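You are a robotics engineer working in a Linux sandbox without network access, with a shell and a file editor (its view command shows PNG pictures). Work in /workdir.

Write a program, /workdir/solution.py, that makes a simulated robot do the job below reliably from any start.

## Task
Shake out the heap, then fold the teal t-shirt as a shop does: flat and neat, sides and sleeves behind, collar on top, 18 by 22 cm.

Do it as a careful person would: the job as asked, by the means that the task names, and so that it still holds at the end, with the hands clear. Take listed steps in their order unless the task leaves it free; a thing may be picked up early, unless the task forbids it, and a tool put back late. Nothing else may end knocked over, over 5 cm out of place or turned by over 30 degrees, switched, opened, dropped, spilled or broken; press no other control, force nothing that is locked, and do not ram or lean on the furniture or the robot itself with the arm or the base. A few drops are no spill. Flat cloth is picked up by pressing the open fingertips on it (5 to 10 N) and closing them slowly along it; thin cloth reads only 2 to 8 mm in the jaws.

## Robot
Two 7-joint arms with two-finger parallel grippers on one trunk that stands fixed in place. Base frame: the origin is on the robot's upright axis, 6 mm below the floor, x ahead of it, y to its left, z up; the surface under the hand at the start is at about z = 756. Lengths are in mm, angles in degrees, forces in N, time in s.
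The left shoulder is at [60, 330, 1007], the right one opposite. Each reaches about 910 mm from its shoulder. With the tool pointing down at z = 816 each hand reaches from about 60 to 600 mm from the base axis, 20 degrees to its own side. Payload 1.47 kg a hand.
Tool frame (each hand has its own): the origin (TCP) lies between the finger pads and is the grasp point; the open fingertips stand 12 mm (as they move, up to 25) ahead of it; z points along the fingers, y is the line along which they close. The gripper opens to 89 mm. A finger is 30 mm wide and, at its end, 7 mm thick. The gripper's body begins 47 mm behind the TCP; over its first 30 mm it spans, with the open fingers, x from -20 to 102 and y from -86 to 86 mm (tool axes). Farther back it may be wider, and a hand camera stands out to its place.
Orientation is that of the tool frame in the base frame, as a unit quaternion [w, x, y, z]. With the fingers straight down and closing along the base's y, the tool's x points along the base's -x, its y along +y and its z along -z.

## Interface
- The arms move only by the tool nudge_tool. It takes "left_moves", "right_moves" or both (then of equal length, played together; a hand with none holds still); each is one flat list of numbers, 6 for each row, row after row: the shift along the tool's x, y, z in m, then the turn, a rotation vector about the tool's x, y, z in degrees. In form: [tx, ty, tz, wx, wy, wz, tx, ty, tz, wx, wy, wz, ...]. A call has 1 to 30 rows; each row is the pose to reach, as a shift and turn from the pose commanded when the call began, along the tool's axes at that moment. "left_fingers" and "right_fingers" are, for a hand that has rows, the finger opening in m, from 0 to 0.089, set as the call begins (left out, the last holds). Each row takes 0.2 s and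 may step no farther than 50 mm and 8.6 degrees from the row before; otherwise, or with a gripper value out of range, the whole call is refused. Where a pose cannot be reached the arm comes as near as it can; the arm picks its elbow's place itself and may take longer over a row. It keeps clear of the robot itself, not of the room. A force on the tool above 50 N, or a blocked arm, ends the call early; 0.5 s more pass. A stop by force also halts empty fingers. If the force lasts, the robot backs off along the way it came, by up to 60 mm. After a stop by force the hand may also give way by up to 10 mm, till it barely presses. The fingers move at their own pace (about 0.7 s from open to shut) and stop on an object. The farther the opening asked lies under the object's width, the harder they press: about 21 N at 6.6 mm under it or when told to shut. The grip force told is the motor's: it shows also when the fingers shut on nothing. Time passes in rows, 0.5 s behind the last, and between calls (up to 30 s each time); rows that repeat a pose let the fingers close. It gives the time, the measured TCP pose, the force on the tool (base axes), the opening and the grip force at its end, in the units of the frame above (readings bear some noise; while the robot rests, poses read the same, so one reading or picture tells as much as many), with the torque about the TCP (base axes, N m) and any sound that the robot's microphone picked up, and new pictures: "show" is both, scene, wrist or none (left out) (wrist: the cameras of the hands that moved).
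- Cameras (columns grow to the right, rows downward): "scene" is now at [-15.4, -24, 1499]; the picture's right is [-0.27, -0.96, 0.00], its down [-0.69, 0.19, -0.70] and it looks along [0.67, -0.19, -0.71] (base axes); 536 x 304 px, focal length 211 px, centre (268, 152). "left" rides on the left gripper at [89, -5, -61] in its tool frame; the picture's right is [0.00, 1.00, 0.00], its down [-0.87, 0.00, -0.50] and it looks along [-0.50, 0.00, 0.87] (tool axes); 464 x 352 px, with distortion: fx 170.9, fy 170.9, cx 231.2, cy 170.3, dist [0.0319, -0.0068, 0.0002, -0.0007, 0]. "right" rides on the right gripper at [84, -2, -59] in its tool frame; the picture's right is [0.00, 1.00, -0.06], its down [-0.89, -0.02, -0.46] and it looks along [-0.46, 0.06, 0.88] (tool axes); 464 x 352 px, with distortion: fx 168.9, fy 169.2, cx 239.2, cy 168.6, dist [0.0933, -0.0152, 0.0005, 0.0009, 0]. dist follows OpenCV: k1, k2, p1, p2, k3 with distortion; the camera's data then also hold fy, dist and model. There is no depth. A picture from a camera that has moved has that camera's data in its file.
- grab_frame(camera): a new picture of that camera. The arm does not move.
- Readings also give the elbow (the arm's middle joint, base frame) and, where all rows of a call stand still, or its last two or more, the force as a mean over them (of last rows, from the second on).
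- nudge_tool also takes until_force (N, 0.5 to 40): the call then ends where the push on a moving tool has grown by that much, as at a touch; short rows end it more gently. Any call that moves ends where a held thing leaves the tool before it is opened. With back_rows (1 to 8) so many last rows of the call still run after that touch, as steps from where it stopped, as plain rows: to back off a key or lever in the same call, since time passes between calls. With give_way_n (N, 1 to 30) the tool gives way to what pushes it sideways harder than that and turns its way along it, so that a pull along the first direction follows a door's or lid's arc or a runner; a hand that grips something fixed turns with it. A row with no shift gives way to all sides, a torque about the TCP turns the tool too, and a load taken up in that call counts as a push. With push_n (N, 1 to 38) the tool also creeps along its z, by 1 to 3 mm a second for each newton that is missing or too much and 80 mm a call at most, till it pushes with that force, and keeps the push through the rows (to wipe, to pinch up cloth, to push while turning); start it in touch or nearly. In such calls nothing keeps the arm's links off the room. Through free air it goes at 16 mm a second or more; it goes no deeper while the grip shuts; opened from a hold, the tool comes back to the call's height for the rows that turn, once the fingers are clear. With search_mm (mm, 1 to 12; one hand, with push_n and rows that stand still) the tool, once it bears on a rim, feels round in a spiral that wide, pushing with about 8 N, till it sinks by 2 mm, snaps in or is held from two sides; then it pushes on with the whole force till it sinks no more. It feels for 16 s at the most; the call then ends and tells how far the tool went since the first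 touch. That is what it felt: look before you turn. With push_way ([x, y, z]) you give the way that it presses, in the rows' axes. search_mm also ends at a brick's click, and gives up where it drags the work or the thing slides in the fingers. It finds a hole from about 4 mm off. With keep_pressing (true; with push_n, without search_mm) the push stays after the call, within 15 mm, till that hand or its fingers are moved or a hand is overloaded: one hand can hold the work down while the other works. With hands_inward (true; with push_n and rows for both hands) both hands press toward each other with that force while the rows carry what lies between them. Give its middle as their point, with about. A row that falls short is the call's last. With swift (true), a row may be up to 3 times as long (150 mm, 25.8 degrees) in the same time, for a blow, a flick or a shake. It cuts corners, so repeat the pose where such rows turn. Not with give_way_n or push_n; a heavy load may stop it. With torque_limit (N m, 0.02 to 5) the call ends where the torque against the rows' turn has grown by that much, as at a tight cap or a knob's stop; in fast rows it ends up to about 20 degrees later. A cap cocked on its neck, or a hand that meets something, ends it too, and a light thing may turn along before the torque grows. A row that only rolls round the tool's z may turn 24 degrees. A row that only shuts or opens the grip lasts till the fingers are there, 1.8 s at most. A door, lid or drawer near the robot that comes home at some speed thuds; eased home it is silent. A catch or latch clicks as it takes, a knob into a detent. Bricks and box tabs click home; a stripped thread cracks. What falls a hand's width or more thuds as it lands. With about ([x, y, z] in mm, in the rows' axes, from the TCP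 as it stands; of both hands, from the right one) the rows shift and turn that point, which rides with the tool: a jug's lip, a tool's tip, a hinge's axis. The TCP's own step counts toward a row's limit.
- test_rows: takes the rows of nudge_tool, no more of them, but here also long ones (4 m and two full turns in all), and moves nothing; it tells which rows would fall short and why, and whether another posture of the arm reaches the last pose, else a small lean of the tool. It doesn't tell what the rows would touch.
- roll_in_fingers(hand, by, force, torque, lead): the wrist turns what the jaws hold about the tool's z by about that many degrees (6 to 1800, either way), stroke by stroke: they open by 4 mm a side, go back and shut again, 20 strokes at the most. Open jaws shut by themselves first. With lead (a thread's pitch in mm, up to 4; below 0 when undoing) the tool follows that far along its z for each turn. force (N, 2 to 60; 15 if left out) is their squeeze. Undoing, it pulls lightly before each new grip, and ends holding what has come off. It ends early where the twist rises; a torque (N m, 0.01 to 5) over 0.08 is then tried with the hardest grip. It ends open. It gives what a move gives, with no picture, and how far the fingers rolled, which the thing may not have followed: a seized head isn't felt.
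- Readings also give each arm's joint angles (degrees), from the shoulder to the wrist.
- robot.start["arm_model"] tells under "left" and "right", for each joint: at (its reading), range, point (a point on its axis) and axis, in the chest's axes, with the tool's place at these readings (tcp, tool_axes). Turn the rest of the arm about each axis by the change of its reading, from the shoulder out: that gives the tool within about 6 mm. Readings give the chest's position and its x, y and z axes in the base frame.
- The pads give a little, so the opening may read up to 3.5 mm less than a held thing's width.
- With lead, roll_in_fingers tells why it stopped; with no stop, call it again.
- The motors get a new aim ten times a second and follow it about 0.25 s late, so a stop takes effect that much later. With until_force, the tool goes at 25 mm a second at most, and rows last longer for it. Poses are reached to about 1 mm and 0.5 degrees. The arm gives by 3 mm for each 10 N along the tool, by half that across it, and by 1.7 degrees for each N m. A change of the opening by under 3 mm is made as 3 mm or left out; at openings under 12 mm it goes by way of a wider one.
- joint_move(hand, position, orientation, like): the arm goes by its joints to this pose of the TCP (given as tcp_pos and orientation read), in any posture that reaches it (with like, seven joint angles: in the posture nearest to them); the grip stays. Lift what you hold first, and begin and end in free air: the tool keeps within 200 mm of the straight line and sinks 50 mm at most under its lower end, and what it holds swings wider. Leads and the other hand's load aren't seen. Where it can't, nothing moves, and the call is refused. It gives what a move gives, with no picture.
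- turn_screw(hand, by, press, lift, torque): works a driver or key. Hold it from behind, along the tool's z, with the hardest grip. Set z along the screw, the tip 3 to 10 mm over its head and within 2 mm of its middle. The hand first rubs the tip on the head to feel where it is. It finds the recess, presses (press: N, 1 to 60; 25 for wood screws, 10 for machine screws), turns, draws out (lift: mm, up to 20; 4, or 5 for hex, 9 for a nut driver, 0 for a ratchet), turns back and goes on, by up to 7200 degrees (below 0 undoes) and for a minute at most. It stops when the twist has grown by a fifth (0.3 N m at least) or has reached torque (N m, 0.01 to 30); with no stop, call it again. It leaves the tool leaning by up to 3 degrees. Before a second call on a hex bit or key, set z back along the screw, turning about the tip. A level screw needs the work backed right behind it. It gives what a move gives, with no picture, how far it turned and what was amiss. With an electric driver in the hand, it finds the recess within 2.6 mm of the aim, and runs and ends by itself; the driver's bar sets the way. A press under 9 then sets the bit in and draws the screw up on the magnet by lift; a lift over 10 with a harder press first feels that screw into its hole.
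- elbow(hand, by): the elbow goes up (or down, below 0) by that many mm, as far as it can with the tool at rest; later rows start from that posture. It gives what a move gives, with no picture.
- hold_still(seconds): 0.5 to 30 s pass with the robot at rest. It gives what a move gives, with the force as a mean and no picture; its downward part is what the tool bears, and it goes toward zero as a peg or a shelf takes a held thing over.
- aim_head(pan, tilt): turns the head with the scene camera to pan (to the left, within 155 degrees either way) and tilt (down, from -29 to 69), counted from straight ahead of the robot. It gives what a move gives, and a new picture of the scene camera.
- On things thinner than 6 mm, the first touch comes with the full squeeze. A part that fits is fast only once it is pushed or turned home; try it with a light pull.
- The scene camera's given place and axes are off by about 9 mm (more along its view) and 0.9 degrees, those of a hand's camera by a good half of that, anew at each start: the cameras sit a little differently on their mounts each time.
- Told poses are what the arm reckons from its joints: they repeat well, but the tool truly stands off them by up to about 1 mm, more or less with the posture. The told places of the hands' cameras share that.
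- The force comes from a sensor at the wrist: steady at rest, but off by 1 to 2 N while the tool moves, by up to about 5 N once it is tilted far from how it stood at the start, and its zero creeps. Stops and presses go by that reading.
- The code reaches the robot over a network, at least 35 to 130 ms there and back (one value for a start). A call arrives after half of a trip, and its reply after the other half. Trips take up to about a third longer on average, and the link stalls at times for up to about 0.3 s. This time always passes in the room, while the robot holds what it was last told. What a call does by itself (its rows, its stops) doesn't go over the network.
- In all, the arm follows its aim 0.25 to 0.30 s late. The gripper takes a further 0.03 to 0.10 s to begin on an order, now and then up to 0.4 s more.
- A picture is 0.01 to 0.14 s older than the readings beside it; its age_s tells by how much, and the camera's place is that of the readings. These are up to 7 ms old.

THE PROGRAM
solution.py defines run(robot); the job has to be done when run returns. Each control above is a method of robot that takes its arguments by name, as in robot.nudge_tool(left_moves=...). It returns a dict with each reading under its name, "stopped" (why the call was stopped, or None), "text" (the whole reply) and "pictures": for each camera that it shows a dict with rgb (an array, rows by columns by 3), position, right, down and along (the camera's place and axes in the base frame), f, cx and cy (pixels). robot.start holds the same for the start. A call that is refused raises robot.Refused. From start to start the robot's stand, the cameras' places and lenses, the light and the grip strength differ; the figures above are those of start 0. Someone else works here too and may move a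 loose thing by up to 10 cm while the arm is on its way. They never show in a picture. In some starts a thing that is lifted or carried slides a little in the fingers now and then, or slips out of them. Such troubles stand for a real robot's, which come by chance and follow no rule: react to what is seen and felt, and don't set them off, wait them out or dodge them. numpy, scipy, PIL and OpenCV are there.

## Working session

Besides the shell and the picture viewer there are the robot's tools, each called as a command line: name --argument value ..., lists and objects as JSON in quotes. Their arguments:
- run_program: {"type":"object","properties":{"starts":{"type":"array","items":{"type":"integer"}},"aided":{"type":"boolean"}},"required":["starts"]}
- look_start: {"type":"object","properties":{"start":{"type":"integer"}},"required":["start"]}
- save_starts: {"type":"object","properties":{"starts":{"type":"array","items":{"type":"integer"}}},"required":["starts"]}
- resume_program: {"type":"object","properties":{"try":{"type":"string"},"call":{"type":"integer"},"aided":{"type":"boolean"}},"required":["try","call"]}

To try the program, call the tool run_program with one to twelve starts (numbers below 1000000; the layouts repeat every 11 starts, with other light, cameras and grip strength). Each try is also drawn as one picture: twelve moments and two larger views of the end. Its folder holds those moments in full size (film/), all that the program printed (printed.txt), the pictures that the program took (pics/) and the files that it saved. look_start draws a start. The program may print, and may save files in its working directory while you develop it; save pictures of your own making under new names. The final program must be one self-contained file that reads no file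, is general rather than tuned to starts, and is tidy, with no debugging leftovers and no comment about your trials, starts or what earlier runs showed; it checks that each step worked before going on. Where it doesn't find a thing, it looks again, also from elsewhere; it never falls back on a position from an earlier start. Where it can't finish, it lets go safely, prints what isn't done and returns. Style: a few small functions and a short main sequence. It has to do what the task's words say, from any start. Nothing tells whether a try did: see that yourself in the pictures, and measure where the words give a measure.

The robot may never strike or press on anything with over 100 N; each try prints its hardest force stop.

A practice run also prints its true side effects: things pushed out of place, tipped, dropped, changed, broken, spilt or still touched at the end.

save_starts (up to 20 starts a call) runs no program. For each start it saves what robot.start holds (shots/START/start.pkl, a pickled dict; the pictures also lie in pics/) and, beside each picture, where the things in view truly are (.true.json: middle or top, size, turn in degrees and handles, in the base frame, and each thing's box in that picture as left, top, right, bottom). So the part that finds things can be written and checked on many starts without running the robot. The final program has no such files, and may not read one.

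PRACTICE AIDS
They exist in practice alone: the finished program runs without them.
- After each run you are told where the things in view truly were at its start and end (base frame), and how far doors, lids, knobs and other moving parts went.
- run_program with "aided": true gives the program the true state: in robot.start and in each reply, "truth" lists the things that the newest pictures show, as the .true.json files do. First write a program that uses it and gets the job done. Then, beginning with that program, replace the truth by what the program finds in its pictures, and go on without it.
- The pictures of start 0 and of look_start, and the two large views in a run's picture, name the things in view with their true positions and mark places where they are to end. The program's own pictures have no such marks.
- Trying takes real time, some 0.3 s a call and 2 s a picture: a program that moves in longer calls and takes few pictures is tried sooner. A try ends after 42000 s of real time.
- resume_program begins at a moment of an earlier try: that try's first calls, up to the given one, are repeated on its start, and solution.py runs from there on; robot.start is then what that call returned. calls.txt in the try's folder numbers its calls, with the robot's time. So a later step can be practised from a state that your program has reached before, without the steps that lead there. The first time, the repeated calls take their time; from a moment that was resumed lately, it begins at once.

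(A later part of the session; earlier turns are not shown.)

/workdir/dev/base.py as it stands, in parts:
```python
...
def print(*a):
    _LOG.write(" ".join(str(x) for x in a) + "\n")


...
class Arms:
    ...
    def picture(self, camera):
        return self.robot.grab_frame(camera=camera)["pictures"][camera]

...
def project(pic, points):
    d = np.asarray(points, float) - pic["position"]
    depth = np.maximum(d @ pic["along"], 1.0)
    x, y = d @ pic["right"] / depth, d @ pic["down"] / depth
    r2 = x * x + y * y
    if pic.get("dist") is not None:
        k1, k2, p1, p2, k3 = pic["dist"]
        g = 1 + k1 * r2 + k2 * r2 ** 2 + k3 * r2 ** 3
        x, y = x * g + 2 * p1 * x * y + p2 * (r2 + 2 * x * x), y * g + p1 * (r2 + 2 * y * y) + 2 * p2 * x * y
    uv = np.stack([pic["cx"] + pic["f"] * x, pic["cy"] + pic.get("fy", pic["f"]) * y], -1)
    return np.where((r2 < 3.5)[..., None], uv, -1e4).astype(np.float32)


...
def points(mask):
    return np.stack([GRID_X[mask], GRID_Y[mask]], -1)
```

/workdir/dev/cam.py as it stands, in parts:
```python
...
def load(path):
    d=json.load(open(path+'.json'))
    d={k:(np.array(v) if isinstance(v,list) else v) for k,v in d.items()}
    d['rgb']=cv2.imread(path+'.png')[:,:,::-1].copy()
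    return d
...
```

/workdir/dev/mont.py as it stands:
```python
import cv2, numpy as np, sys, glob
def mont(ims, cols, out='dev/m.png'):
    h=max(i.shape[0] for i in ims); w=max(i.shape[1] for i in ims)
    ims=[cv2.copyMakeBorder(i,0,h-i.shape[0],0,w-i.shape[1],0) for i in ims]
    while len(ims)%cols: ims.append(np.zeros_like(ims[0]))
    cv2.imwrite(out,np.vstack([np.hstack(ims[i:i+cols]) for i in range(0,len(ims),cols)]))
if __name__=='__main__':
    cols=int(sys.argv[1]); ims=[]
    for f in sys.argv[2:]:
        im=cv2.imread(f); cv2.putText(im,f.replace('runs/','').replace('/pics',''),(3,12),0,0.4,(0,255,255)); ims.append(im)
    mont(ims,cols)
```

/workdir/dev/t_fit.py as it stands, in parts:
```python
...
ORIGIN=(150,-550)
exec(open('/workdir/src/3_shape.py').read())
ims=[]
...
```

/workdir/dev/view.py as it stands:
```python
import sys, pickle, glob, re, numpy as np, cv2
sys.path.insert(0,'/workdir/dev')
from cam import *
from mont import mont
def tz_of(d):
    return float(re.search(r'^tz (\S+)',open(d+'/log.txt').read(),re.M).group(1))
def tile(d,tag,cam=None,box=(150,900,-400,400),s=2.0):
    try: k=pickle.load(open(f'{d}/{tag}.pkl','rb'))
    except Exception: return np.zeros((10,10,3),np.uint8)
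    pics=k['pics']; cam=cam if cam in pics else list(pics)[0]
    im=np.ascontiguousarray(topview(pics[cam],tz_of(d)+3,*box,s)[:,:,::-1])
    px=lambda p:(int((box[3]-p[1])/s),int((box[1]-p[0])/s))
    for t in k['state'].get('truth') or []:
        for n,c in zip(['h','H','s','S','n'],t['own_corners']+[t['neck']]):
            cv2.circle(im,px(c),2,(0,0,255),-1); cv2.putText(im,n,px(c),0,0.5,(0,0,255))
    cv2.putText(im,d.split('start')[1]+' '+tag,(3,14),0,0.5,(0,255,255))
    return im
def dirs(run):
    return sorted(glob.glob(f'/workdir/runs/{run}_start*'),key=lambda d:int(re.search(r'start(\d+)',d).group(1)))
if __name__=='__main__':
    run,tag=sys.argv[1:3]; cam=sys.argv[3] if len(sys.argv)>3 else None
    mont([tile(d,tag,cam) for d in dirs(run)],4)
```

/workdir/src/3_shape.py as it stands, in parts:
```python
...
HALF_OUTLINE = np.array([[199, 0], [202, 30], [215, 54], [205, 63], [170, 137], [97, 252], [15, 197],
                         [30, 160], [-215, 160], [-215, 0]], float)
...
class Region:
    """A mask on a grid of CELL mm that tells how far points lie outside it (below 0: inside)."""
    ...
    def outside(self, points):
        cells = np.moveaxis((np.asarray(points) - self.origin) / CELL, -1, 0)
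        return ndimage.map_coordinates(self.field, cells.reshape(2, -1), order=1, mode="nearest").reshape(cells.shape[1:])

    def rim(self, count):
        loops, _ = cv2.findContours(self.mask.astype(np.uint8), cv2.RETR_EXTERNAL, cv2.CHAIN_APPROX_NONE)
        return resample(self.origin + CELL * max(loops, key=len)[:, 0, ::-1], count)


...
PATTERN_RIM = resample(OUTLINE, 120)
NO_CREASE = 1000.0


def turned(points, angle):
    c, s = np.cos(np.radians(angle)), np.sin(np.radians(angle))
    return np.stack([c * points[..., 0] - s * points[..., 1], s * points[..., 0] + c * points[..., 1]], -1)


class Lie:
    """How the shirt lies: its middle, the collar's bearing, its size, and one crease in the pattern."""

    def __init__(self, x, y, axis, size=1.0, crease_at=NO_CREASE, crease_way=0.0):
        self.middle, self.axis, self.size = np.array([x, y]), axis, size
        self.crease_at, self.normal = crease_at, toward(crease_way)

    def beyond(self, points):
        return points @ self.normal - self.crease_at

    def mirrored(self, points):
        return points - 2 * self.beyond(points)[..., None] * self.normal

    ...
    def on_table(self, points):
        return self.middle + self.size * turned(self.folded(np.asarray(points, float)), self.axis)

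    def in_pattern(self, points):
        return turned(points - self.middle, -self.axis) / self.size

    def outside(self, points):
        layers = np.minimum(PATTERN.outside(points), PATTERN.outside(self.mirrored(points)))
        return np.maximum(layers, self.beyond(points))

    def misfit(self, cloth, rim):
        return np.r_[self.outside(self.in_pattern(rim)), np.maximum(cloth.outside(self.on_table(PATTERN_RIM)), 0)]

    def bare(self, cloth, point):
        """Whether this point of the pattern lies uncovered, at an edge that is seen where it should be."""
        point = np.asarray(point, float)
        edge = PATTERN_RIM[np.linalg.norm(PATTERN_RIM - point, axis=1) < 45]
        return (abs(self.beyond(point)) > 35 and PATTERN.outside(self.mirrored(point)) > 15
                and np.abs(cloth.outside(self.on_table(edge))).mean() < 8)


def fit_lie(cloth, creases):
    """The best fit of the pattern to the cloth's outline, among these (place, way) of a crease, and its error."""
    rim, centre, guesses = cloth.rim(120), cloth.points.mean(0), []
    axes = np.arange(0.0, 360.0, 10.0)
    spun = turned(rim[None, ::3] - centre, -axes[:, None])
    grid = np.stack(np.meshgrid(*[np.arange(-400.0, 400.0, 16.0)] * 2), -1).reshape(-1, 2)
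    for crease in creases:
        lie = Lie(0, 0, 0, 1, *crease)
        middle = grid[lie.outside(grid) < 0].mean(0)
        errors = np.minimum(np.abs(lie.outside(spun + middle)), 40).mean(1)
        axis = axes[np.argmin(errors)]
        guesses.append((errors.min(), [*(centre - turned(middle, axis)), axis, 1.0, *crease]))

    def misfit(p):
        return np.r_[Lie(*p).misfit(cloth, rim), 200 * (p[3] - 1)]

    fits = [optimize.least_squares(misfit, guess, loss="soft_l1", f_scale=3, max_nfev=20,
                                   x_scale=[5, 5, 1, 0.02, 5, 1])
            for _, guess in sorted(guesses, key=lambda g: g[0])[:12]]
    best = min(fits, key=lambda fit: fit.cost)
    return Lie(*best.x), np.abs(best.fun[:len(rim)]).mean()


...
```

```bash
cd /workdir; grep -v -E "truth|>>|^stopped" runs/005_start0/log.txt | cut -c1-210 | grep -v -E "^(left|right)_|^chest|^head"; grep -h "^tz" runs/005*/log.txt | tr '\n' ' '
```

```text
B          t 1.6 real 0 | l [450, 200, 959, -90, 0, 0] w 88.7 F [-0.2, 0.4, 0.3] el 1304 | r [450, -200, 960, 90, 0, 0] w 88.7 F [-0.4, -0.2, 0.2] el 1304
A          t 3.5 real 2 | l [450, 150, 1151, 0, 15, 0] w 88.7 F [-0.1, 0.1, 0.3] el 1301 | r [450, -150, 1151, 0, 15, 0] w 88.7 F [0.0, -0.3, 0.3] el 1301
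C          t 5.2 real 4 | l [480, 130, 979, 70, 0, 0] w 88.7 F [-0.5, 0.1, 0.3] el 1301 | r [480, -131, 978, -70, 0, 0] w 88.7 F [0.3, -0.1, 0.0] el 1301
tz 756.0
touch      t 9.6 real 9 | l [401, 200, 768, -21, 0, 0] w 88.7 F [-0.3, 0.5, 1.1] el 1295 | r [400, -349, 1100, 0, 0, 0] w 88.7 F [-0.2, -0.2, -0.1] el 1287
lean 0 23.4 t 13.7 real 12 | l [400, 200, 779, -21, 0, 0] w 45.2 F [-0.7, 0.4, 1.5] el 1298 | r [400, -349, 1100, 0, 0, 0] w 88.7 F [-0.3, 0.0, 0.1] el 1287
lean 0 23.0 t 17.0 real 14 | l [650, 199, 779, -13, 0, 0] w 45.2 F [-0.7, -0.2, 1.2] el 1202 | r [400, -349, 1100, 0, 0, 0] w 88.7 F [0.0, -0.1, 0.0] el 1287
lean 20 26.9 t 20.1 real 16 | l [400, 200, 783, -21, 19, -7] w 44.8 F [-0.6, 0.0, 0.4] el 1301 | r [399, -350, 1100, 0, 0, 0] w 88.7 F [-0.1, -0.2, 0.2] el 1287
lean 40 27.3 t 22.9 real 18 | l [400, 200, 783, -21, 37, -14] w 45.2 F [-1.1, 0.8, 1.7] el 1275 | r [399, -350, 1100, 0, 0, 0] w 88.7 F [0.0, -0.1, 0.0] el 1287
two        t 25.7 real 20 | l [351, 149, 783, -32, 0, 0] w 45.2 F [-0.3, 0.3, 0.1] el 1301 | r [350, -150, 783, 31, 0, 0] w 45.2 F [0.4, 0.3, 0.1] el 1301
two shut   t 26.9 real 21 | l [350, 150, 782, -32, 0, 0] w 0.0 F [-0.2, 0.3, 0.1] el 1301 | r [350, -150, 782, 31, 0, 0] w 0.0 F [0.1, 0.0, 0.1] el 1302
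clock: 26.9
left joints allow a turn about the tool's z of: [170.0, -170.0]
right joints allow a turn about the tool's z of: [170.0, -170.0]
up         t 28.0 real 22 | l [350, 150, 857, -32, 0, 0] w 44.8 F [-0.6, 0.3, 0.2] el 1302 | r [350, -150, 856, 32, 0, 0] w 45.2 F [0.1, 0.0, 0.0] el 1304
tz 756.0 tz 754.4 tz 758.4 tz 752.1 tz 747.1 tz 747.0 tz 749.8 tz 755.0 
```

```bash
cd /workdir
cat > src/0_head.py <<'EOF'
"""Shakes out a crumpled t-shirt, spreads it face down and folds it as a shop does.

Lengths are in mm and angles in degrees, in the robot's base frame.
"""
import itertools

import cv2
import numpy as np
from scipy import ndimage, optimize
from scipy.spatial.transform import Rotation

HANDS = ("left", "right")
SIDE = {"left": 1.0, "right": -1.0}
OTHER = {"left": "right", "right": "left"}
SHOULDER = {hand: np.array([60.0, 330.0 * SIDE[hand], 1007.0]) for hand in HANDS}
OPEN = 89.0
ROUGH_TABLE_Z = 756.0


def unit(v):
    return np.asarray(v, float) / (np.linalg.norm(v) + 1e-12)


def bearing(v):
    return float(np.degrees(np.arctan2(v[1], v[0])))


def toward(angle):
    return np.array([np.cos(np.radians(angle)), np.sin(np.radians(angle))])


def wrap(angle, period=360.0):
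    return (angle + period / 2) % period - period / 2


def turned(points, angle):
    c, s = np.cos(np.radians(angle)), np.sin(np.radians(angle))
    return np.stack([c * points[..., 0] - s * points[..., 1], s * points[..., 0] + c * points[..., 1]], -1)
EOF
python3 - <<'EOF'
s=open('/workdir/src/3_shape.py').read()
i=s.index('def turned'); j=s.index('class Lie')
open('/workdir/src/3_shape.py','w').write(s[:i]+s[j:])
EOF
cat > src/2_vision.py <<'EOF'


# ---------------------------------------------------------------- pictures

CELL = 2.0
ORIGIN = np.array([120.0, -560.0])
GRID = ORIGIN + CELL * np.stack(np.mgrid[:470, :560], -1)


def at_height(xy, z):
    return np.concatenate([xy, np.full_like(xy[..., :1], z)], -1)


class View:
    """A picture with its camera; for a hand's camera also the fingers that hide a part of it."""

    def __init__(self, picture, hand=None, tcp=None, tool=None, width=OPEN):
        self.picture, self.hand, self.tcp, self.tool, self.width = picture, hand, tcp, tool, width

    def camera(self, mount):
        """The camera's place and axes, corrected by a shift and turn of its mount."""
        axes = np.column_stack([self.picture[k] for k in ("right", "down", "along")])
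        turn = Rotation.from_rotvec(mount[3:], degrees=True).as_matrix()
        return self.picture["position"] + axes @ mount[:3], axes @ turn

    def sample(self, points, mount):
        """The colours at a grid of points, and which of them are in sight."""
        pic = self.picture
        eye, axes = self.camera(mount)
        rays = (points - eye) @ axes
        x, y = (rays[..., k] / np.maximum(rays[..., 2], 1.0) for k in (0, 1))
        k1, k2, p1, p2, k3 = pic["dist"] if pic.get("dist") is not None else np.zeros(5)
        r2 = np.minimum(x * x + y * y, 3.0)
        gain = 1 + k1 * r2 + k2 * r2 ** 2 + k3 * r2 ** 3
        u = pic["cx"] + pic["f"] * (x * gain + 2 * p1 * x * y + p2 * (r2 + 2 * x * x))
        v = pic["cy"] + pic.get("fy", pic["f"]) * (y * gain + p1 * (r2 + 2 * y * y) + 2 * p2 * x * y)
        rows, columns = pic["rgb"].shape[:2]
        seen = (r2 < 3) & (u > 1) & (u < columns - 2) & (v > 1) & (v < rows - 2)
        if self.hand:
            start, way = (eye - self.tcp) @ self.tool, (points - eye) @ self.tool
            cross = start + way * (20 - start[2]) / np.maximum(way[..., 2:], 1.0)
            seen &= (cross[..., 0] > 24) | (np.abs(cross[..., 1]) < self.width / 2 - 10)
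        rgb = cv2.remap(pic["rgb"].astype(np.float32), u.astype(np.float32), v.astype(np.float32), cv2.INTER_LINEAR)
        return rgb, seen

    def drift(self, xy, z, mount):
        """How a point of the table's picture moves for each mm and degree by which the mount is changed."""
        eye, axes = self.camera(mount)
        ray, columns = (np.r_[xy, z] - eye) @ axes, []
        for change in np.eye(6):
            eye, axes = self.camera(mount + 0.1 * change)
            way = axes @ ray
            columns.append((eye[:2] + way[:2] * (z - eye[2]) / way[2] - xy) / 0.1)
        return np.column_stack(columns)


def tealness(rgb):
    cool = (rgb[..., 1] + rgb[..., 2]) / 2
    return (cool - rgb[..., 0]) / (cool + rgb[..., 0] + 20)


def whiteness(rgb):
    """Where a picture is both colourless and much brighter than the cloth around it."""
    teal = tealness(rgb) > 0.15
    level = np.median(rgb[teal][:, 0]) if teal.any() else 255.0
    return (np.abs(tealness(rgb)) < 0.11) & (rgb.min(-1) > min(1.6 * level, 200))


def biggest(mask):
    labels, count = ndimage.label(mask)
    return labels == 1 + np.argmax(np.bincount(labels.ravel())[1:]) if count else mask


class Table:
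    """The free part of the table's top: a rectangle found as the stretch of one colour ahead of the robot."""

    def __init__(self, views):
        self.z = ROUGH_TABLE_Z
        colours, weights = 0.0, 1e-6
        for view in views:
            rgb, seen = view.sample(at_height(GRID, self.z), np.zeros(6))
            seen &= ~ndimage.binary_dilation(tealness(rgb) > 0.12, iterations=6)
            logs = np.log(rgb + 10)
            logs -= np.median(logs[seen & (np.linalg.norm(GRID - [500, 0], axis=-1) < 220)], axis=0)
            colours, weights = colours + logs * seen[..., None], weights + seen[..., None]
        colours = colours / weights
        brightness = colours.mean(-1)
        strange = np.minimum(np.abs(brightness) / 0.8 + np.abs(colours[..., 0] - colours[..., 2]) / 0.3, 1.5)
        found = [self.edges(strange, angle) for angle in np.arange(-15.0, 15.1, 1.0)]
        _, self.angle, self.near, self.far, self.right, self.left = max(found)

    @staticmethod
    def edges(strange, angle):
        along, across = np.arange(130.0, 1050.0, CELL), np.arange(-540.0, 540.0, CELL)
        cells = (turned(np.stack(np.meshgrid(along, across, indexing="ij"), -1), angle) - ORIGIN) / CELL
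        image = ndimage.map_coordinates(strange, np.moveaxis(cells, -1, 0), order=1, mode="nearest")
        ahead = ndimage.gaussian_filter1d(image[:, np.abs(across) < 230].mean(1), 2, order=1)
        beside = ndimage.gaussian_filter1d(image[np.abs(along - 560) < 220].mean(0), 2, order=1)
        steps = [(-ahead * (along < 450), along), (ahead * (along > 650), along),
                 (-beside * (across < -150), across), (beside * (across > 150), across)]
        return (sum(step.max() for step, _ in steps), angle, *(at[np.argmax(step)] for step, at in steps))

    def margin(self, xy):
        """How far inside the free top these points lie."""
        along, across = np.moveaxis(turned(np.asarray(xy, float), -self.angle), -1, 0)
        return np.minimum.reduce([along - self.near, self.far - along, across - self.right, self.left - across])

    def spot(self, depth, aside=0.0):
        """The point this far in from the near edge, and this far to the left of the middle."""
        return turned(np.array([self.near + depth, (self.left + self.right) / 2 + aside]), self.angle)


def grain_shifts(first, second, half=22, reach=12):
    """Matches patches of wood grain between two pictures of the table: place, shift and its weight."""
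    for i, j in itertools.product(range(40, GRID.shape[0] - 40, 30), range(40, GRID.shape[1] - 40, 30)):
        patch, area = (image[i - r:i + r, j - r:j + r] for image, r in ((first, half), (second, half + reach)))
        if np.isnan(patch).any() or np.isnan(area).any():
            continue
        score = cv2.matchTemplate(area, patch, cv2.TM_CCOEFF_NORMED)
        a, b = np.unravel_index(np.argmax(score), score.shape)
        if score[a, b] < 0.4 or min(a, b) == 0 or max(a, b) == 2 * reach:
            continue
        s = score[a - 1:a + 2, b - 1:b + 2].astype(float)
        twist = (s[0, 2] + s[2, 0] - s[0, 0] - s[2, 2]) / 4
        bend = np.array([[2 * s[1, 1] - s[0, 1] - s[2, 1], twist], [twist, 2 * s[1, 1] - s[1, 0] - s[1, 2]]])
        if np.linalg.eigvalsh(bend)[0] > 0.002:
            fine = np.linalg.solve(bend, [(s[2, 1] - s[0, 1]) / 2, (s[1, 2] - s[1, 0]) / 2])
            yield GRID[i, j], CELL * (np.array([a, b]) - reach + fine), np.linalg.cholesky(bend).T


def fit_mounts(views, table):
    """The corrections to both hand cameras under which their pictures of the table agree."""
    mounts, spread = np.zeros((2, 6)), np.tile([5, 5, 5, 0.5, 0.5, 0.5], 2)
    for _ in range(2):
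        grains, rows, wanted = [], [], []
        for view in views:
            rgb, seen = view.sample(at_height(GRID, table.z), mounts[HANDS.index(view.hand)])
            seen &= (table.margin(GRID) > 15) & ~ndimage.binary_dilation(tealness(rgb) > 0.05, iterations=15)
            logs = np.log(rgb.mean(-1) + 10)
            grain = cv2.GaussianBlur(logs, (0, 0), 0.8) - cv2.GaussianBlur(logs, (0, 0), 5)
            grains.append(np.where(seen, grain, np.nan).astype(np.float32))
        for a, b in itertools.combinations(range(len(views)), 2):
            for xy, shift, weight in grain_shifts(grains[a], grains[b]):
                row = np.zeros((2, 2, 6))
                for view, sign in ((views[a], 1), (views[b], -1)):
                    k = HANDS.index(view.hand)
                    row[:, k] += sign * view.drift(xy, table.z, mounts[k])
                rows += list(weight @ row.reshape(2, 12))
                wanted += list(weight @ shift)
        if len(rows) < 60:
            break
        rows, wanted, change = np.array(rows), np.array(wanted), np.zeros(12)
        for tolerance in (4, 2, 1, 0.5, 0.3, 0.2, 0.2):
            trust = 3 / np.hypot(1, (rows @ change - wanted) / tolerance)
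            change = np.linalg.lstsq(np.vstack([rows * trust[:, None], np.diag(1 / spread)]),
                                     np.r_[wanted * trust, -mounts.ravel() / spread], rcond=None)[0]
        mounts += change.reshape(2, 6)
        print("cal", len(rows), np.median(np.abs(wanted)).round(3), np.median(np.abs(rows @ change - wanted)).round(3), mounts.round(1).tolist())  # DEV
    return dict(zip(HANDS, mounts))
EOF
cat > dev/t_cal.py <<'EOF'
import sys,time; sys.path.insert(0,'/workdir/dev')
from view import *
for f in ['0_head','2_vision']: exec(open(f'/workdir/src/{f}.py').read())
ims=[]
for d in dirs('005'):
    k=pickle.load(open(d+'/cal.pkl','rb'))
    views=[View(p,p['hand'],p['tcp'],p['rot'],p['width']) for p in k['views']]
    t=time.time(); table=Table(views[:2]+views[4:6]); table.z=k['tz']; t1=time.time()-t
    print(d[-8:],table.angle,table.near,table.far-table.near,table.left-table.right,table.spot(0).round(),round(t1,1))
    t=time.time(); m=fit_mounts(views[:6],table); t1=time.time()-t
    m2=fit_mounts(views[2:],table)
    # how much does the survey move, and how do the two solutions differ
    out=[]
    for v in views[4:6]:
        for xy in ([320,200],[720,-200]):
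            D=v.drift(np.array(xy,float),table.z,np.zeros(6)); out.append(f'{(D@m[v.hand]).round(1)}{(D@m2[v.hand]).round(1)}')
    print('   ',round(t1,1),*out)
    rgb,seen=views[4].sample(at_height(GRID,table.z),m['left'])
    rgb[~seen]*=0.5
    rgb[np.abs(table.margin(GRID))<2]=[255,0,0]
    ims.append(cv2.resize(rgb[::-1,::-1,::-1].astype(np.uint8),None,fx=0.7,fy=0.7,interpolation=cv2.INTER_AREA))
mont(ims,4)
EOF
python3 dev/t_cal.py | grep -v "^cal" ; python3 dev/t_cal.py | grep "^cal" | head -8
```

```text
5_start0 -6.0 258.0 710.0 794.0 [261.  14.] 0.4
    0.6 [-0.5  6.2][-0.9  5.8] [-1.1  8.4][-0.1 10.7] [ 3.5 -4.5][ 4.7 -7.1] [-2.6 -4.6][ 0.  -4.2]
5_start1 -5.0 230.0 706.0 802.0 [227. -45.] 0.4
    0.6 [ 3.7 -0.8][ 3.6 -0.6] [ 4.9 -6.5][ 7.  -6.2] [-5.2 -5.2][-3.8 -7.2] [-5.  -7.5][-2.8 -7.5]
5_start2 6.0 222.0 698.0 800.0 [219.  37.] 0.4
    0.6 [-0.3  2.4][-0.2  1.6] [-7.   7.1][-8.5 10. ] [-14.7   3.1][-15.8   3.1] [-4.4 -2.9][-5.5 -2.2]
5_start6 3.0 226.0 706.0 802.0 [226.   7.] 0.4
    0.5 [-0.2 -3.1][ 0.6 -2.2] [-4.8  3.2][-6.3  3.8] [2.1 5.7][1.6 6.5] [1.6 4.6][0.5 4. ]
5_start7 6.0 218.0 684.0 794.0 [217.  24.] 0.4
    0.6 [0.9 2.4][1.1 2.8] [-6.5 -3.1][-5.  -4.1] [ 2.7 -2.2][ 3.7 -2.5] [-6.9  0.7][-6.7  0.5]
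5_start8 -3.0 228.0 712.0 794.0 [228.  -1.] 0.4
    0.5 [ 1.7 -1.6][ 1.2 -0.8] [1.6 0.7][0.3 1.9] [-6.   4.6][-6.9  5. ] [-5.3 -0.5][-5.3  0.6]
_start15 0.0 234.0 694.0 794.0 [234.   3.] 0.4
    0.5 [7.5 7. ][8.4 5.2] [17.2 -2.4][16.3 -3.4] [-2.1 -0. ][0.2 3.7] [14.1  9.2][9.3 9.9]
_start20 -5.0 222.0 690.0 788.0 [222.  -7.] 0.4
    0.6 [7.6 3.4][7.8 3.1] [0.5 6.8][0.4 8. ] [-0.6  4.1][-0.3  3.7] [ 0.3 -0.9][ 0.6 -0.3]
cal 460 2.069 0.144 [[-7.4, 4.1, 3.2, 0.3, 0.1, -0.2], [0.8, -3.8, 3.7, -0.4, 0.2, 0.5]]
cal 482 0.157 0.149 [[-7.9, 3.9, 3.6, 0.3, 0.1, -0.1], [0.4, -3.1, 3.9, -0.3, 0.2, 0.5]]
cal 318 2.252 0.15 [[-8.4, 2.4, 4.7, 0.2, 0.2, -0.2], [-2.3, -0.9, 2.9, -0.0, 0.5, 0.5]]
cal 320 0.111 0.109 [[-7.9, 2.0, 4.4, 0.1, 0.2, -0.4], [-3.6, 1.0, 2.6, 0.2, 0.7, 0.5]]
cal 366 2.22 0.126 [[2.5, -1.7, -3.4, 0.3, 0.1, 0.3], [2.0, -0.5, 3.0, -0.5, 0.2, 0.1]]
cal 356 0.354 0.088 [[2.0, -1.7, -3.2, 0.3, 0.1, 0.3], [2.2, 0.7, 3.6, -0.3, 0.2, 0.1]]
cal 308 2.175 0.134 [[-0.9, -0.8, -3.5, 0.6, 0.6, 0.3], [-2.6, 4.1, 0.3, 0.1, 0.8, 0.4]]
cal 284 0.442 0.078 [[0.3, -2.9, -2.9, 0.2, 0.4, 0.1], [-1.1, 3.5, 1.6, 0.0, 0.7, 0.2]]
```

View /workdir/dev/m.png

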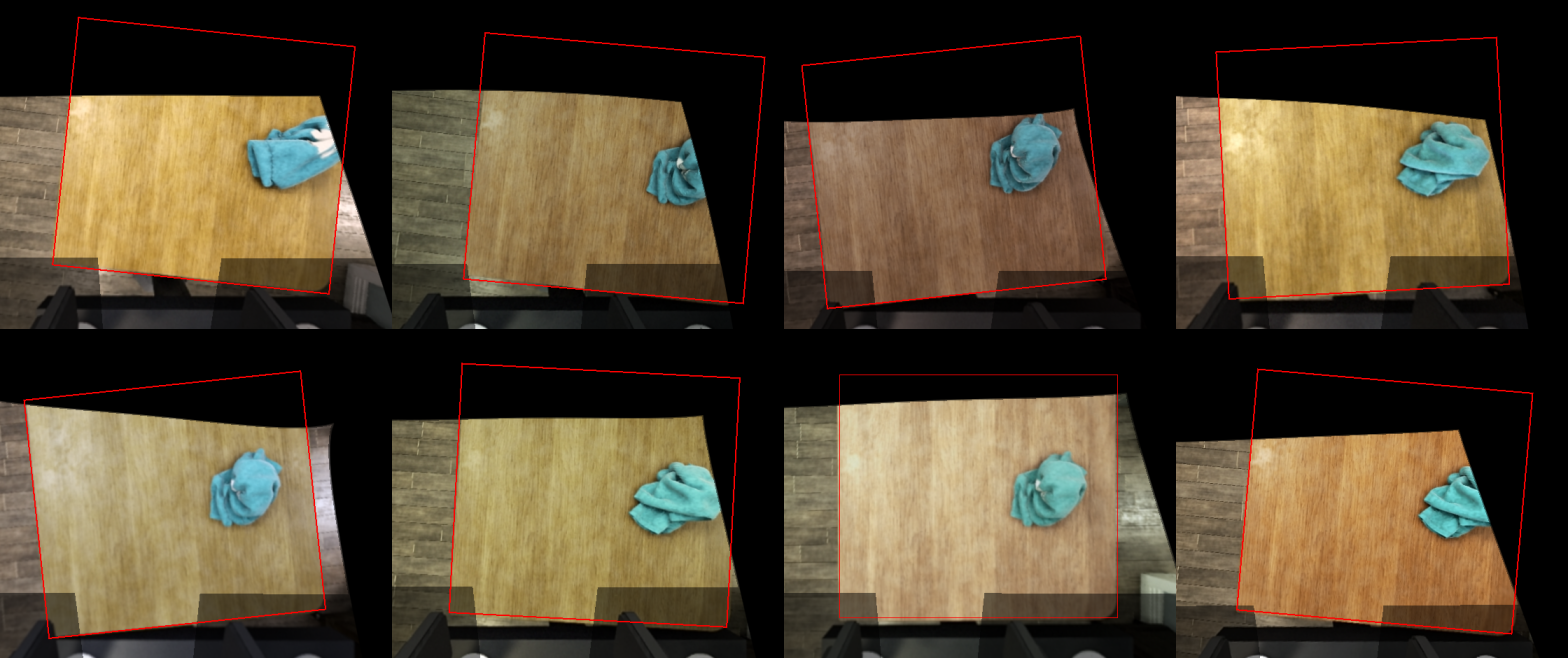

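```bash
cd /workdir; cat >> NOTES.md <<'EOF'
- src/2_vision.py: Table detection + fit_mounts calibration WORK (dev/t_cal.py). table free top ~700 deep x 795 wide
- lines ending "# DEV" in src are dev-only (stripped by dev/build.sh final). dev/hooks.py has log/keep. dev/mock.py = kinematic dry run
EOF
cat > src/1_arms.py <<'EOF'


# ---------------------------------------------------------------- arms
# A pose is x, y, z of the grasp point, the heading of the hand's camera side, and the fingers' lean toward x and y.

class Failed(Exception):
    """A step didn't work."""


def azimuth(hand, xy):
    return bearing(np.asarray(xy[:2]) - SHOULDER[hand][:2])


def leaning(lean):
    return Rotation.from_rotvec([lean[1], -lean[0], 0.0], degrees=True)


def rotation(pose):
    return leaning(pose[4:]) * Rotation.from_euler("xz", [180.0, pose[3]], degrees=True)


def tip_depth(width, lean=0.0):
    """How far the fingertips reach below the grasp point."""
    return np.dot([np.interp(width, [30, 60, 75, 89], [24.3, 21, 17.5, 12]), 15], toward(lean))


def wrist(hand, pose):
    return pose[:3] + leaning(pose[4:]).apply([*-76 * toward(azimuth(hand, pose)), 247])


def leaned_out(hand, pose, by):
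    return pose + np.r_[0, 0, 0, 0, by * toward(azimuth(hand, pose))]


def place(hand, xy, z, heading=None, lean=(0.0, 0.0)):
    """The pose at this point, leaning outward as far as the arm's reach needs."""
    pose = np.array([xy[0], xy[1], z, azimuth(hand, xy) if heading is None else heading, *lean], float)
    for by in range(0, 80, 2):
        if np.linalg.norm(wrist(hand, leaned_out(hand, pose, by)) - SHOULDER[hand]) < 632:
            break
    return leaned_out(hand, pose, by)


HAND_BALLS = np.array([[0, 0, 0, 28], [0, 35, -55, 42], [0, -35, -55, 42], [90, 0, -65, 36], [45, 0, -100, 30],
                       [0, 0, -105, 55], [0, 0, -155, 48], [0, 0, -200, 48], [0, 0, -247, 52]], float)


def arm_balls(hand, pose):
    """Centres and radii of balls that stand for the hand and its arm, with the elbow up."""
    joint = wrist(hand, pose)
    way, span = unit(joint - SHOULDER[hand]), min(np.linalg.norm(joint - SHOULDER[hand]), 645)
    part = (span ** 2 + 297 ** 2 - 351 ** 2) / (2 * span)
    elbow = SHOULDER[hand] + part * way + np.sqrt(max(297 ** 2 - part ** 2, 0)) * unit([0, 0, 1] - way[2] * way)
    links = np.vstack([np.linspace(joint, elbow, 7), np.linspace(elbow, SHOULDER[hand], 5)[1:]])
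    return (np.vstack([pose[:3] + rotation(pose).apply(HAND_BALLS[:, :3]), links]),
            np.r_[HAND_BALLS[:, 3], np.full(len(links), 60.0)])


def clearance(poses):
    (a, ra), (b, rb) = (arm_balls(hand, poses[hand]) for hand in HANDS)
    return (np.linalg.norm(a[:, None] - b, axis=-1) - ra[:, None] - rb).min()


def apart(poses, free=HANDS, gap=20.0):
    """These two poses, with the free hands leaned toward their own shoulders till the arms are clear."""
    choices = itertools.product(*[range(0, 56, 5) if hand in free else [0] for hand in HANDS])
    tried = []
    for leans in sorted(choices, key=np.linalg.norm):
        tried.append({hand: leaned_out(hand, poses[hand], by) for hand, by in zip(HANDS, leans)})
        if clearance(tried[-1]) >= gap:
            return tried[-1]
    return max(tried, key=clearance)


def parked(hand):
    return place(hand, [380, 410 * SIDE[hand]], 1090)


class Arms:
    """Moves both hands through absolute poses and keeps their newest readings."""

    def __init__(self, robot):
        self.robot, self.state = robot, robot.start

    def call(self, name, **arguments):
        self.state = getattr(self.robot, name)(**arguments)
        note_call(self)  # DEV

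    def position(self, hand):
        return np.array(self.state[hand + "_tcp_pos"], float)

    def tool(self, hand):
        return Rotation.from_quat(np.roll(self.state[hand + "_orientation"], -1))

    def width(self, hand):
        return self.state[hand + "_width"]

    def pose(self, hand):
        x, _, z = self.tool(hand).as_matrix().T
        lean = np.degrees(np.arccos(np.clip(-z[2], -1, 1))) * unit(z[:2])
        about = azimuth(hand, self.position(hand)) + SIDE[hand] * self.state[hand + "_joint angles"][6]
        heading = about + wrap(bearing(leaning(-lean).apply(x)) - about)
        return np.array([*self.position(hand), heading, *lean])

    def raised(self, hand, by):
        pose = self.pose(hand)
        return place(hand, pose, pose[2] + by, pose[3], pose[4:])

    def rows(self, hand, path):
        start, back = self.position(hand), self.tool(hand).inv()
        rows = [[*back.apply(p[:3] - start) / 1000, *(back * rotation(p)).as_rotvec(degrees=True)] for p in path]
        return np.round(rows, 5).ravel().tolist()

    def move(self, *stations, step=110.0, fingers=None, **options):
        """Takes the hands through the stations, each a dict of poses, at `step` mm a row at most."""
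        paths = {hand: [self.pose(hand)] for hand in HANDS if any(hand in s for s in (*stations, fingers or {}))}
        turn = 8.0 if step <= 45 else min(step / 4.5, 24.0)
        for station in stations:
            legs = {hand: station.get(hand, path[-1]) - path[-1] for hand, path in paths.items()}
            count = max(max(np.linalg.norm(leg[:3]) / step, np.linalg.norm(leg[3:]) / turn) for leg in legs.values())
            count = max(1, int(np.ceil(count)))
            for hand, leg in legs.items():
                paths[hand] += list(paths[hand][-1] + leg * np.arange(1, count + 1)[:, None] / count)
        options.update({hand + "_fingers": width / 1000 for hand, width in (fingers or {}).items()})
        if step > 45:
            options["swift"] = True
        note_path(self, paths)  # DEV
        for first in range(1, max(map(len, paths.values())), 30):
            moves = {hand + "_moves": self.rows(hand, path[first:first + 30]) for hand, path in paths.items()}
            self.call("nudge_tool", **moves, **options)
            if self.state["stopped"] and "until_force" not in options:
                raise Failed("a move was stopped: " + self.state["stopped"])
        note_end(self, paths, options)  # DEV

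    def grip(self, widths, **options):
        self.call("nudge_tool", **{hand + "_moves": [0.0] * 6 for hand in widths},
                  **{hand + "_fingers": width / 1000 for hand, width in widths.items()}, **options)

    def check_hold(self, *hands):
        for hand in hands:
            if not 0.8 < self.width(hand) < 30:
                raise Failed(f"the {hand} hand holds no cloth")

    def view(self, camera):
        picture = self.robot.grab_frame(camera=camera)["pictures"][camera]
        return self.as_view(camera, picture)

    def as_view(self, camera, picture):
        if camera == "scene":
            return View(picture)
        return View(picture, camera, self.position(camera), self.tool(camera).as_matrix(), self.width(camera))
EOF
python3 - <<'EOF'
s=open('/workdir/src/3_shape.py').read()
s=s.replace("return points - 2 * self.beyond(points)[..., None] * self.normal","return points - (2 * self.beyond(points) - CREASE_TAKES)[..., None] * self.normal")
s=s.replace("NO_CREASE = 1000.0\n","NO_CREASE = 1000.0\nCREASE_TAKES = 12.0\n")
i=s.index('def fit_lie')
s=s[:i]+'''def refined(cloth, guess):
    """The lie near this guess that fits the cloth's outline best."""
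    rim = cloth.rim(120)
    fit = optimize.least_squares(lambda p: np.r_[Lie(*p).misfit(cloth, rim), 300 * (p[3] - 1)], guess,
                                 loss="soft_l1", f_scale=3, max_nfev=20, x_scale=[5, 5, 1, 0.02, 5, 1])
    lie = Lie(*fit.x)
    lie.error, lie.worst = np.abs(fit.fun).sum() / len(rim), np.abs(fit.fun).max()
    return lie


def fit_lie(cloth, creases):
    """The lie that fits the cloth's outline best, given some (place, way) that a crease may have."""
    axes, centre, guesses = np.arange(0.0, 360.0, 10.0), cloth.points.mean(0), []
    spun = turned(cloth.rim(40)[None] - centre, -axes[:, None])
    grid = np.stack(np.mgrid[-400:400:16.0, -400:400:16.0], -1).reshape(-1, 2)
    for crease in creases:
        lie = Lie(0, 0, 0, 1, *crease)
        middle = grid[lie.outside(grid) < 0].mean(0)
        errors = np.minimum(np.abs(lie.outside(spun + middle)), 40).mean(1)
        guesses += [(errors[k], [*(centre - turned(middle, axes[k])), axes[k], 1.0, *crease])
                    for k in np.argsort(errors)[:4]]
    return min((refined(cloth, guess) for _, guess in sorted(guesses)[:20]), key=lambda lie: lie.error)


FLAT = [(NO_CREASE, 0.0)]
ONE_CREASE = [(at, way) for at in range(0, 200, 25) for way in range(0, 360, 10)]
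'''
s=s.replace('''    def rim(self, count):''','''    def tip(self, near, way, radius=45.0):
        """The point near this one that sticks out farthest in this direction."""
        around = self.points[np.linalg.norm(self.points - near, axis=1) < radius]
        if not len(around):
            raise Failed("the cloth isn't where it was expected")
        return around[np.argsort(around @ way)[-5:]].mean(0)

    def corner(self, point, radius=45.0):
        """The direction in which the cloth points at this spot of its rim, and how sharply (0: straight, 1: a spike)."""
        around = self.points[np.linalg.norm(self.points - point, axis=1) < radius]
        return unit(point - around.mean(0)), 1 - 2 * len(around) * CELL ** 2 / (np.pi * radius ** 2)

    def rim(self, count):''')
open('/workdir/src/3_shape.py','w').write(s)
EOF
cat > src/4_bench.py <<'EOF'


# ---------------------------------------------------------------- looking and gripping at the table

class Bench:
    """The arms at the table: measures the table and the cameras, then finds and grips the cloth."""

    def __init__(self, robot):
        self.arms = arms = Arms(robot)
        self.mounts = {camera: np.zeros(6) for camera in (*HANDS, None)}
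        views = [arms.as_view(hand, robot.start["pictures"][hand]) for hand in HANDS]
        arms.move({hand: place(hand, [450, 210 * SIDE[hand]], 980, -90 * SIDE[hand]) for hand in HANDS})
        views += [arms.view(hand) for hand in HANDS]
        arms.move(self.lookouts([500, 0], ROUGH_TABLE_Z))
        views += [arms.view(hand) for hand in HANDS]
        self.table = Table(views)
        self.table.z = self.feel_height(self.cloth_in(views[-2:]))
        self.mounts.update(fit_mounts(views, self.table))
        arms.call("aim_head", pan=0, tilt=50)

    @staticmethod
    def lookouts(xy, table_z):
        return {hand: place(hand, [xy[0] - 30, xy[1] + 150 * SIDE[hand]], table_z + 410, 0, (22, 0)) for hand in HANDS}

    def feel_height(self, cloth):
        spots = {hand: self.table.spot(200, 220 * SIDE[hand]) for hand in HANDS}
        hand = max(HANDS, key=lambda h: cloth.outside(spots[h]) if cloth else 0)
        self.arms.move({hand: place(hand, spots[hand], ROUGH_TABLE_Z + 50)})
        self.arms.move({hand: place(hand, spots[hand], ROUGH_TABLE_Z - 25)}, step=45, until_force=3)
        if not self.arms.state["stopped"]:
            raise Failed("the table wasn't felt")
        return self.arms.position(hand)[2] - tip_depth(OPEN)

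    def cloth_in(self, views, height=4.0):
        """The part of the table that all these views show as cloth, or None."""
        cloth, teal, known = (np.full(GRID.shape[:2], value) for value in (True, False, False))
        top = self.table.margin(GRID)
        for view in views:
            rgb, seen = view.sample(at_height(GRID, self.table.z + height), self.mounts[view.hand])
            surely = seen & (tealness(rgb) > 0.14) & (top > -40)
            fringe = ndimage.binary_dilation(surely, iterations=2) & (tealness(rgb) > 0.04)
            printed = whiteness(rgb) & (top > 0) & ndimage.binary_closing(surely, iterations=25)
            cloth &= ndimage.binary_fill_holes(ndimage.binary_closing(fringe | printed, iterations=2)) | ~seen
            teal, known = teal | surely, known | seen
        mask = biggest(ndimage.binary_opening(cloth & known, iterations=1))
        if (mask & teal).sum() * CELL ** 2 < 1500:
            return None
        region = Region(mask)
        region.whole = known[ndimage.binary_dilation(mask, iterations=3)].all()
        return region

    def survey(self, about=None, tag="survey"):
        """Lifts the empty hands and looks down with both, from further places if the cloth isn't wholly seen."""
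        arms, views = self.arms, []
        places = [self.table.spot(270) if about is None else about, self.table.spot(400, -120),
                  self.table.spot(400, 120), self.table.spot(170, 120), self.table.spot(170, -120)]
        for xy in places:
            lifted = {hand: arms.raised(hand, max(0, self.table.z + 170 - arms.position(hand)[2])) for hand in HANDS}
            arms.move(lifted, self.lookouts(xy, self.table.z), fingers=dict.fromkeys(HANDS, OPEN))
            views += [arms.view(hand) for hand in HANDS]
            cloth = self.cloth_in(views)
            if cloth and cloth.whole:
                break
        keep(self, tag, views)  # DEV
        if not cloth:
            raise Failed("the shirt isn't to be seen on the table")
        return cloth

    def touching(self, hand, xy, heading, width):
        """The pose in which the opened fingertips just about touch cloth on the table."""
        pose = place(hand, xy, self.table.z + 25, heading)
        pose[2] = self.table.z + tip_depth(width, np.linalg.norm(pose[4:])) + 3
        return pose

    def pinch(self, hand, pose, width, meanwhile=None):
        """Sets the open fingertips down at this pose, and shuts them while they press on the table."""
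        above = [place(hand, pose, pose[2] + up, pose[3]) for up in (130, 35)]
        self.arms.move({hand: above[0], **(meanwhile or {})}, {hand: above[1]}, {hand: pose}, fingers={hand: width})
        say(self, "over")  # DEV
        self.arms.grip({hand: 0}, push_n=6)
        say(self, "pinched")  # DEV
        self.arms.check_hold(hand)

    def pinch_two(self, grips, width):
        """Pinches at two (point, closing direction); the hand that is in the other's way goes first and leans aside."""
        order = min(itertools.permutations(range(2)), key=lambda order: max(
            np.linalg.norm(grips[k][0] - SHOULDER[hand][:2]) for hand, k in zip(HANDS, order)))
        options = [[self.touching(hand, grips[k][0], heading, width) for heading in jaw_headings(hand, *grips[k])]
                   for hand, k in zip(HANDS, order)]
        plans = []
        for pair, first in itertools.product(itertools.product(*options), HANDS):
            poses = dict(zip(HANDS, pair))
            aside = apart(poses, free=[first], gap=30)
            twist = sum(abs(poses[hand][3] - azimuth(hand, poses[hand])) for hand in HANDS)
            cost = np.linalg.norm(aside[first] - poses[first]) + max(0, 30 - clearance(aside)) * 5 + twist / 20
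            plans.append((cost, first, poses, aside[first] + [0, 0, 5, 0, 0, 0]))
        _, first, poses, aside = min(plans, key=lambda plan: plan[0])
        self.pinch(first, poses[first], width, {OTHER[first]: parked(OTHER[first])})
        self.pinch(OTHER[first], poses[OTHER[first]], width, {first: aside})
        return dict(zip(HANDS, order))

    def let_go(self, *hands, width=45.0):
        self.arms.grip(dict.fromkeys(hands, width))


def jaw_headings(hand, xy, closing):
    """The headings within the wrist's range at which the fingers close along this direction, the easiest first."""
    out = azimuth(hand, xy)
    turns = sorted(wrap(bearing(closing) + np.array([90, -90]) - out), key=abs)
    return [out + turn for turn in turns if abs(turn) < 130]
EOF
cat > src/5_spread.py <<'EOF'


# ---------------------------------------------------------------- shaking out and spreading

DIAGONAL = np.linalg.norm(HALF_OUTLINE[5] - HALF_OUTLINE[8] * [1, -1])
SHOULDERS = np.array([[150.0, 140.0], [150.0, -140.0]])
HEM_CORNERS = np.array([[-200.0, 145.0], [-200.0, -145.0]])


def best_corner(cloth, merit):
    """The spot of the cloth's rim that has most merit, sharp corners counting extra."""
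    rim = cloth.rim(200)
    return rim[np.argmax(merit(rim) + 80 * np.array([cloth.corner(point)[1] for point in rim]))]


def pinch_corner(bench, hand, rough, merit, meanwhile=None):
    """Looks closely from above a corner that is roughly known, and pinches its very tip."""
    arms, z = bench.arms, bench.table.z
    heading = arms.pose(hand)[3] if False else azimuth(hand, rough)
    arms.move(meanwhile or {}, {hand: place(hand, rough - 50 * toward(heading), z + 230, heading)}, fingers={hand: OPEN})
    view = arms.view(hand)
    keep(bench, "close", [view])  # DEV
    cloth = bench.cloth_in([view], 6)
    if not cloth or cloth.outside(rough) > 50:
        raise Failed("the corner isn't where it was seen")
    tip = best_corner(cloth, lambda rim: merit(rim) - 5 * np.maximum(np.linalg.norm(rim - rough, axis=1) - 45, 0))
    way, _ = cloth.corner(tip)
    spot = tip - 18 * way
    if bench.table.margin(spot) < 25:
        raise Failed("the corner is too near the table's edge")
    bench.pinch(hand, bench.touching(hand, spot, jaw_headings(hand, spot, turned(way, 90))[0], 60), 60)


def pick_up(bench, cloth):
    """Takes the cloth by a sharp corner that is easy to reach; tells with which hand."""
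    centre = cloth.points.mean(0)

    def merit(rim):
        reach = np.min([np.linalg.norm(rim - SHOULDER[hand][:2], axis=1) for hand in HANDS], axis=0)
        return (0.2 * np.linalg.norm(rim - centre, axis=1) - np.maximum(reach - 680, 0)
                - 3 * np.maximum(60 - bench.table.margin(rim), 0))

    rough = best_corner(cloth, merit)
    hand = "left" if rough[1] > 0 else "right"
    pinch_corner(bench, hand, rough, merit, {OTHER[hand]: parked(OTHER[hand])})
    return hand


def shake_and_lay(bench, hand):
    """Lets the cloth hang from one hand, shakes it, and draws it out lengthwise across the table."""
    arms, table, side, other = bench.arms, bench.table, SIDE[hand], OTHER[hand]
    top = place(hand, table.spot(290, -40 * side), table.z + 630)
    top = leaned_out(hand, top, 65 - np.linalg.norm(top[4:]))
    arms.move({h: arms.raised(h, max(0, table.z + 200 - arms.position(h)[2])) for h in HANDS}, {other: parked(other), hand: top})
    low = top - [0, 0, 125, 0, 0, 0]
    arms.move(*[{hand: pose} for pose in (low, top, top, low, top, top)], step=140)
    arms.check_hold(hand)
    arms.move({hand: place(hand, table.spot(290, -190 * side), table.z + 550)},
              {hand: place(hand, table.spot(250, 300 * side), table.z + 50, -side * 60)}, step=90)
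    say(bench, "laid")  # DEV
    arms.check_hold(hand)


def find_tail(bench, hand):
    """The end of the laid cloth that lies farthest from the hand which holds it, and the merit that chose it."""
    held = bench.arms.position(hand)[:2]
    view = bench.arms.view("scene")
    keep(bench, "laid", [view])  # DEV
    cloth = bench.cloth_in([view], 8)
    if not cloth:
        raise Failed("the laid cloth isn't to be seen")

    def merit(rim):
        return np.linalg.norm(rim - held, axis=1)

    return best_corner(cloth, merit), merit


def between_hands(bench, span, headings):
    """Gives a function for poses in which both hands hold an edge of this length across the table."""
    def station(depth, height):
        return apart({hand: place(hand, bench.table.spot(depth, SIDE[hand] * span / 2), bench.table.z + height,
                                  headings[hand]) for hand in HANDS})
    return station


def hang_between(bench, drop, slack=90.0):
    """Lifts the cloth with both hands and draws it taut between them."""
    arms = bench.arms
    line = (arms.position("left") - arms.position("right"))[:2]
    turn = wrap(90 + bench.table.angle - bearing(line))
    headings = {hand: np.clip(arms.pose(hand)[3] + turn, -120 - 15 * SIDE[hand], 120 - 15 * SIDE[hand]) for hand in HANDS}
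    span = np.linalg.norm(line)
    arms.move(apart({hand: arms.raised(hand, 150) for hand in HANDS}),
              between_hands(bench, span - 25, headings)(290, drop + 60))
    arms.move(between_hands(bench, span + slack, headings)(290, drop + 60), step=45, until_force=2.5)
    arms.check_hold(*HANDS)
    span = np.linalg.norm(arms.position("left") - arms.position("right"))
    say(bench, "taut %d" % span)  # DEV
    return span, between_hands(bench, span - 8, headings)


def lay_down(bench, station, drop, start, end):
    """Sweeps the hanging cloth down onto the table, from one distance to its near edge to another."""
    bench.arms.move(station(start, drop + 45), station(end - np.sign(end - start) * 30, 70), station(end, 38), step=90)
    bench.arms.check_hold(*HANDS)
    bench.let_go(*HANDS)


def shake_out(bench, cloth):
    """Passes the cloth from hand to hand by its lowest corner till its diagonal is held; lays it down so."""
    arms, hand = bench.arms, pick_up(bench, cloth)
    for turn in range(5):
        shake_and_lay(bench, hand)
        tail, merit = find_tail(bench, hand)
        if merit(tail[None])[0] < 0.75 * DIAGONAL:
            bench.let_go(hand)
            arms.move({hand: arms.raised(hand, 150)})
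            pinch_corner(bench, OTHER[hand], tail, merit, {hand: parked(hand)})
        else:
            pinch_corner(bench, OTHER[hand], tail, merit)
            span, station = hang_between(bench, 330)
            if span > 0.89 * DIAGONAL or turn >= 3:
                return lay_down(bench, station, 330, 470, 110)
            bench.let_go(hand)
        hand = OTHER[hand]
    raise Failed("the shirt doesn't hang open")


def print_faces_robot(bench):
    left, right = (bench.arms.position(hand) for hand in HANDS)
    across, down = np.meshgrid(np.linspace(0.1, 0.9, 80), np.linspace(50, 300, 80))
    view = bench.arms.view("scene")
    keep(bench, "hanging", [view])  # DEV
    rgb, seen = view.sample(left + across[..., None] * (right - left) - down[..., None] * [0, 0, 1], np.zeros(6))
    inside = ndimage.binary_fill_holes(tealness(rgb) > 0.14)
    print("print share", (whiteness(rgb) & inside).mean(), inside.mean())  # DEV
    return (whiteness(rgb) & inside).mean() > 0.015


def spread_by(bench, lie, points, inward):
    """Lifts the shirt by two like points of its pattern and lays it down on its face."""
    spots = lie.on_table(points)
    ways = [unit(lie.on_table(point + way) - spot) for point, spot, way in zip(points, spots, inward)]
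    bench.pinch_two(list(zip(spots, ways)), VARIANT["shoulder_width"])
    drop = 215 + abs(points[0][0])
    _, station = hang_between(bench, drop, slack=30)
    edge = 215 - abs(points[0][0])
    if print_faces_robot(bench):
        lay_down(bench, station, drop, 520, 45 + edge)
    else:
        lay_down(bench, station, drop, 10, 475 - edge)


def lies_flat(lie):
    return lie.error < 5 and lie.worst < 22


def spread(bench):
    """Brings the shirt to lie flat on its face, and tells how it lies."""
    face_down = False
    for _ in range(6):
        cloth = bench.survey()
        flat = fit_lie(cloth, FLAT)
        lie = min(flat, fit_lie(cloth, ONE_CREASE), key=lambda lie: lie.error)
        print("fit", *["%.1f %.1f size %.3f axis %.0f crease %.0f %.0f |" % (l.error, l.worst, l.size, l.axis, l.crease_at, bearing(l.normal)) for l in (flat, lie)])  # DEV
        if face_down and lies_flat(flat):
            return flat, cloth
        try:
            face_down = False
            if lie.error < 9 and all(lie.bare(cloth, point) for point in SHOULDERS):
                spread_by(bench, lie, np.array(VARIANT["shoulder"]) * [[1, 1], [1, -1]], np.array(VARIANT["shoulder_way"]) * [[1, 1], [1, -1]])
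                face_down = True
            elif lie.error < 9 and all(lie.bare(cloth, point) for point in HEM_CORNERS):
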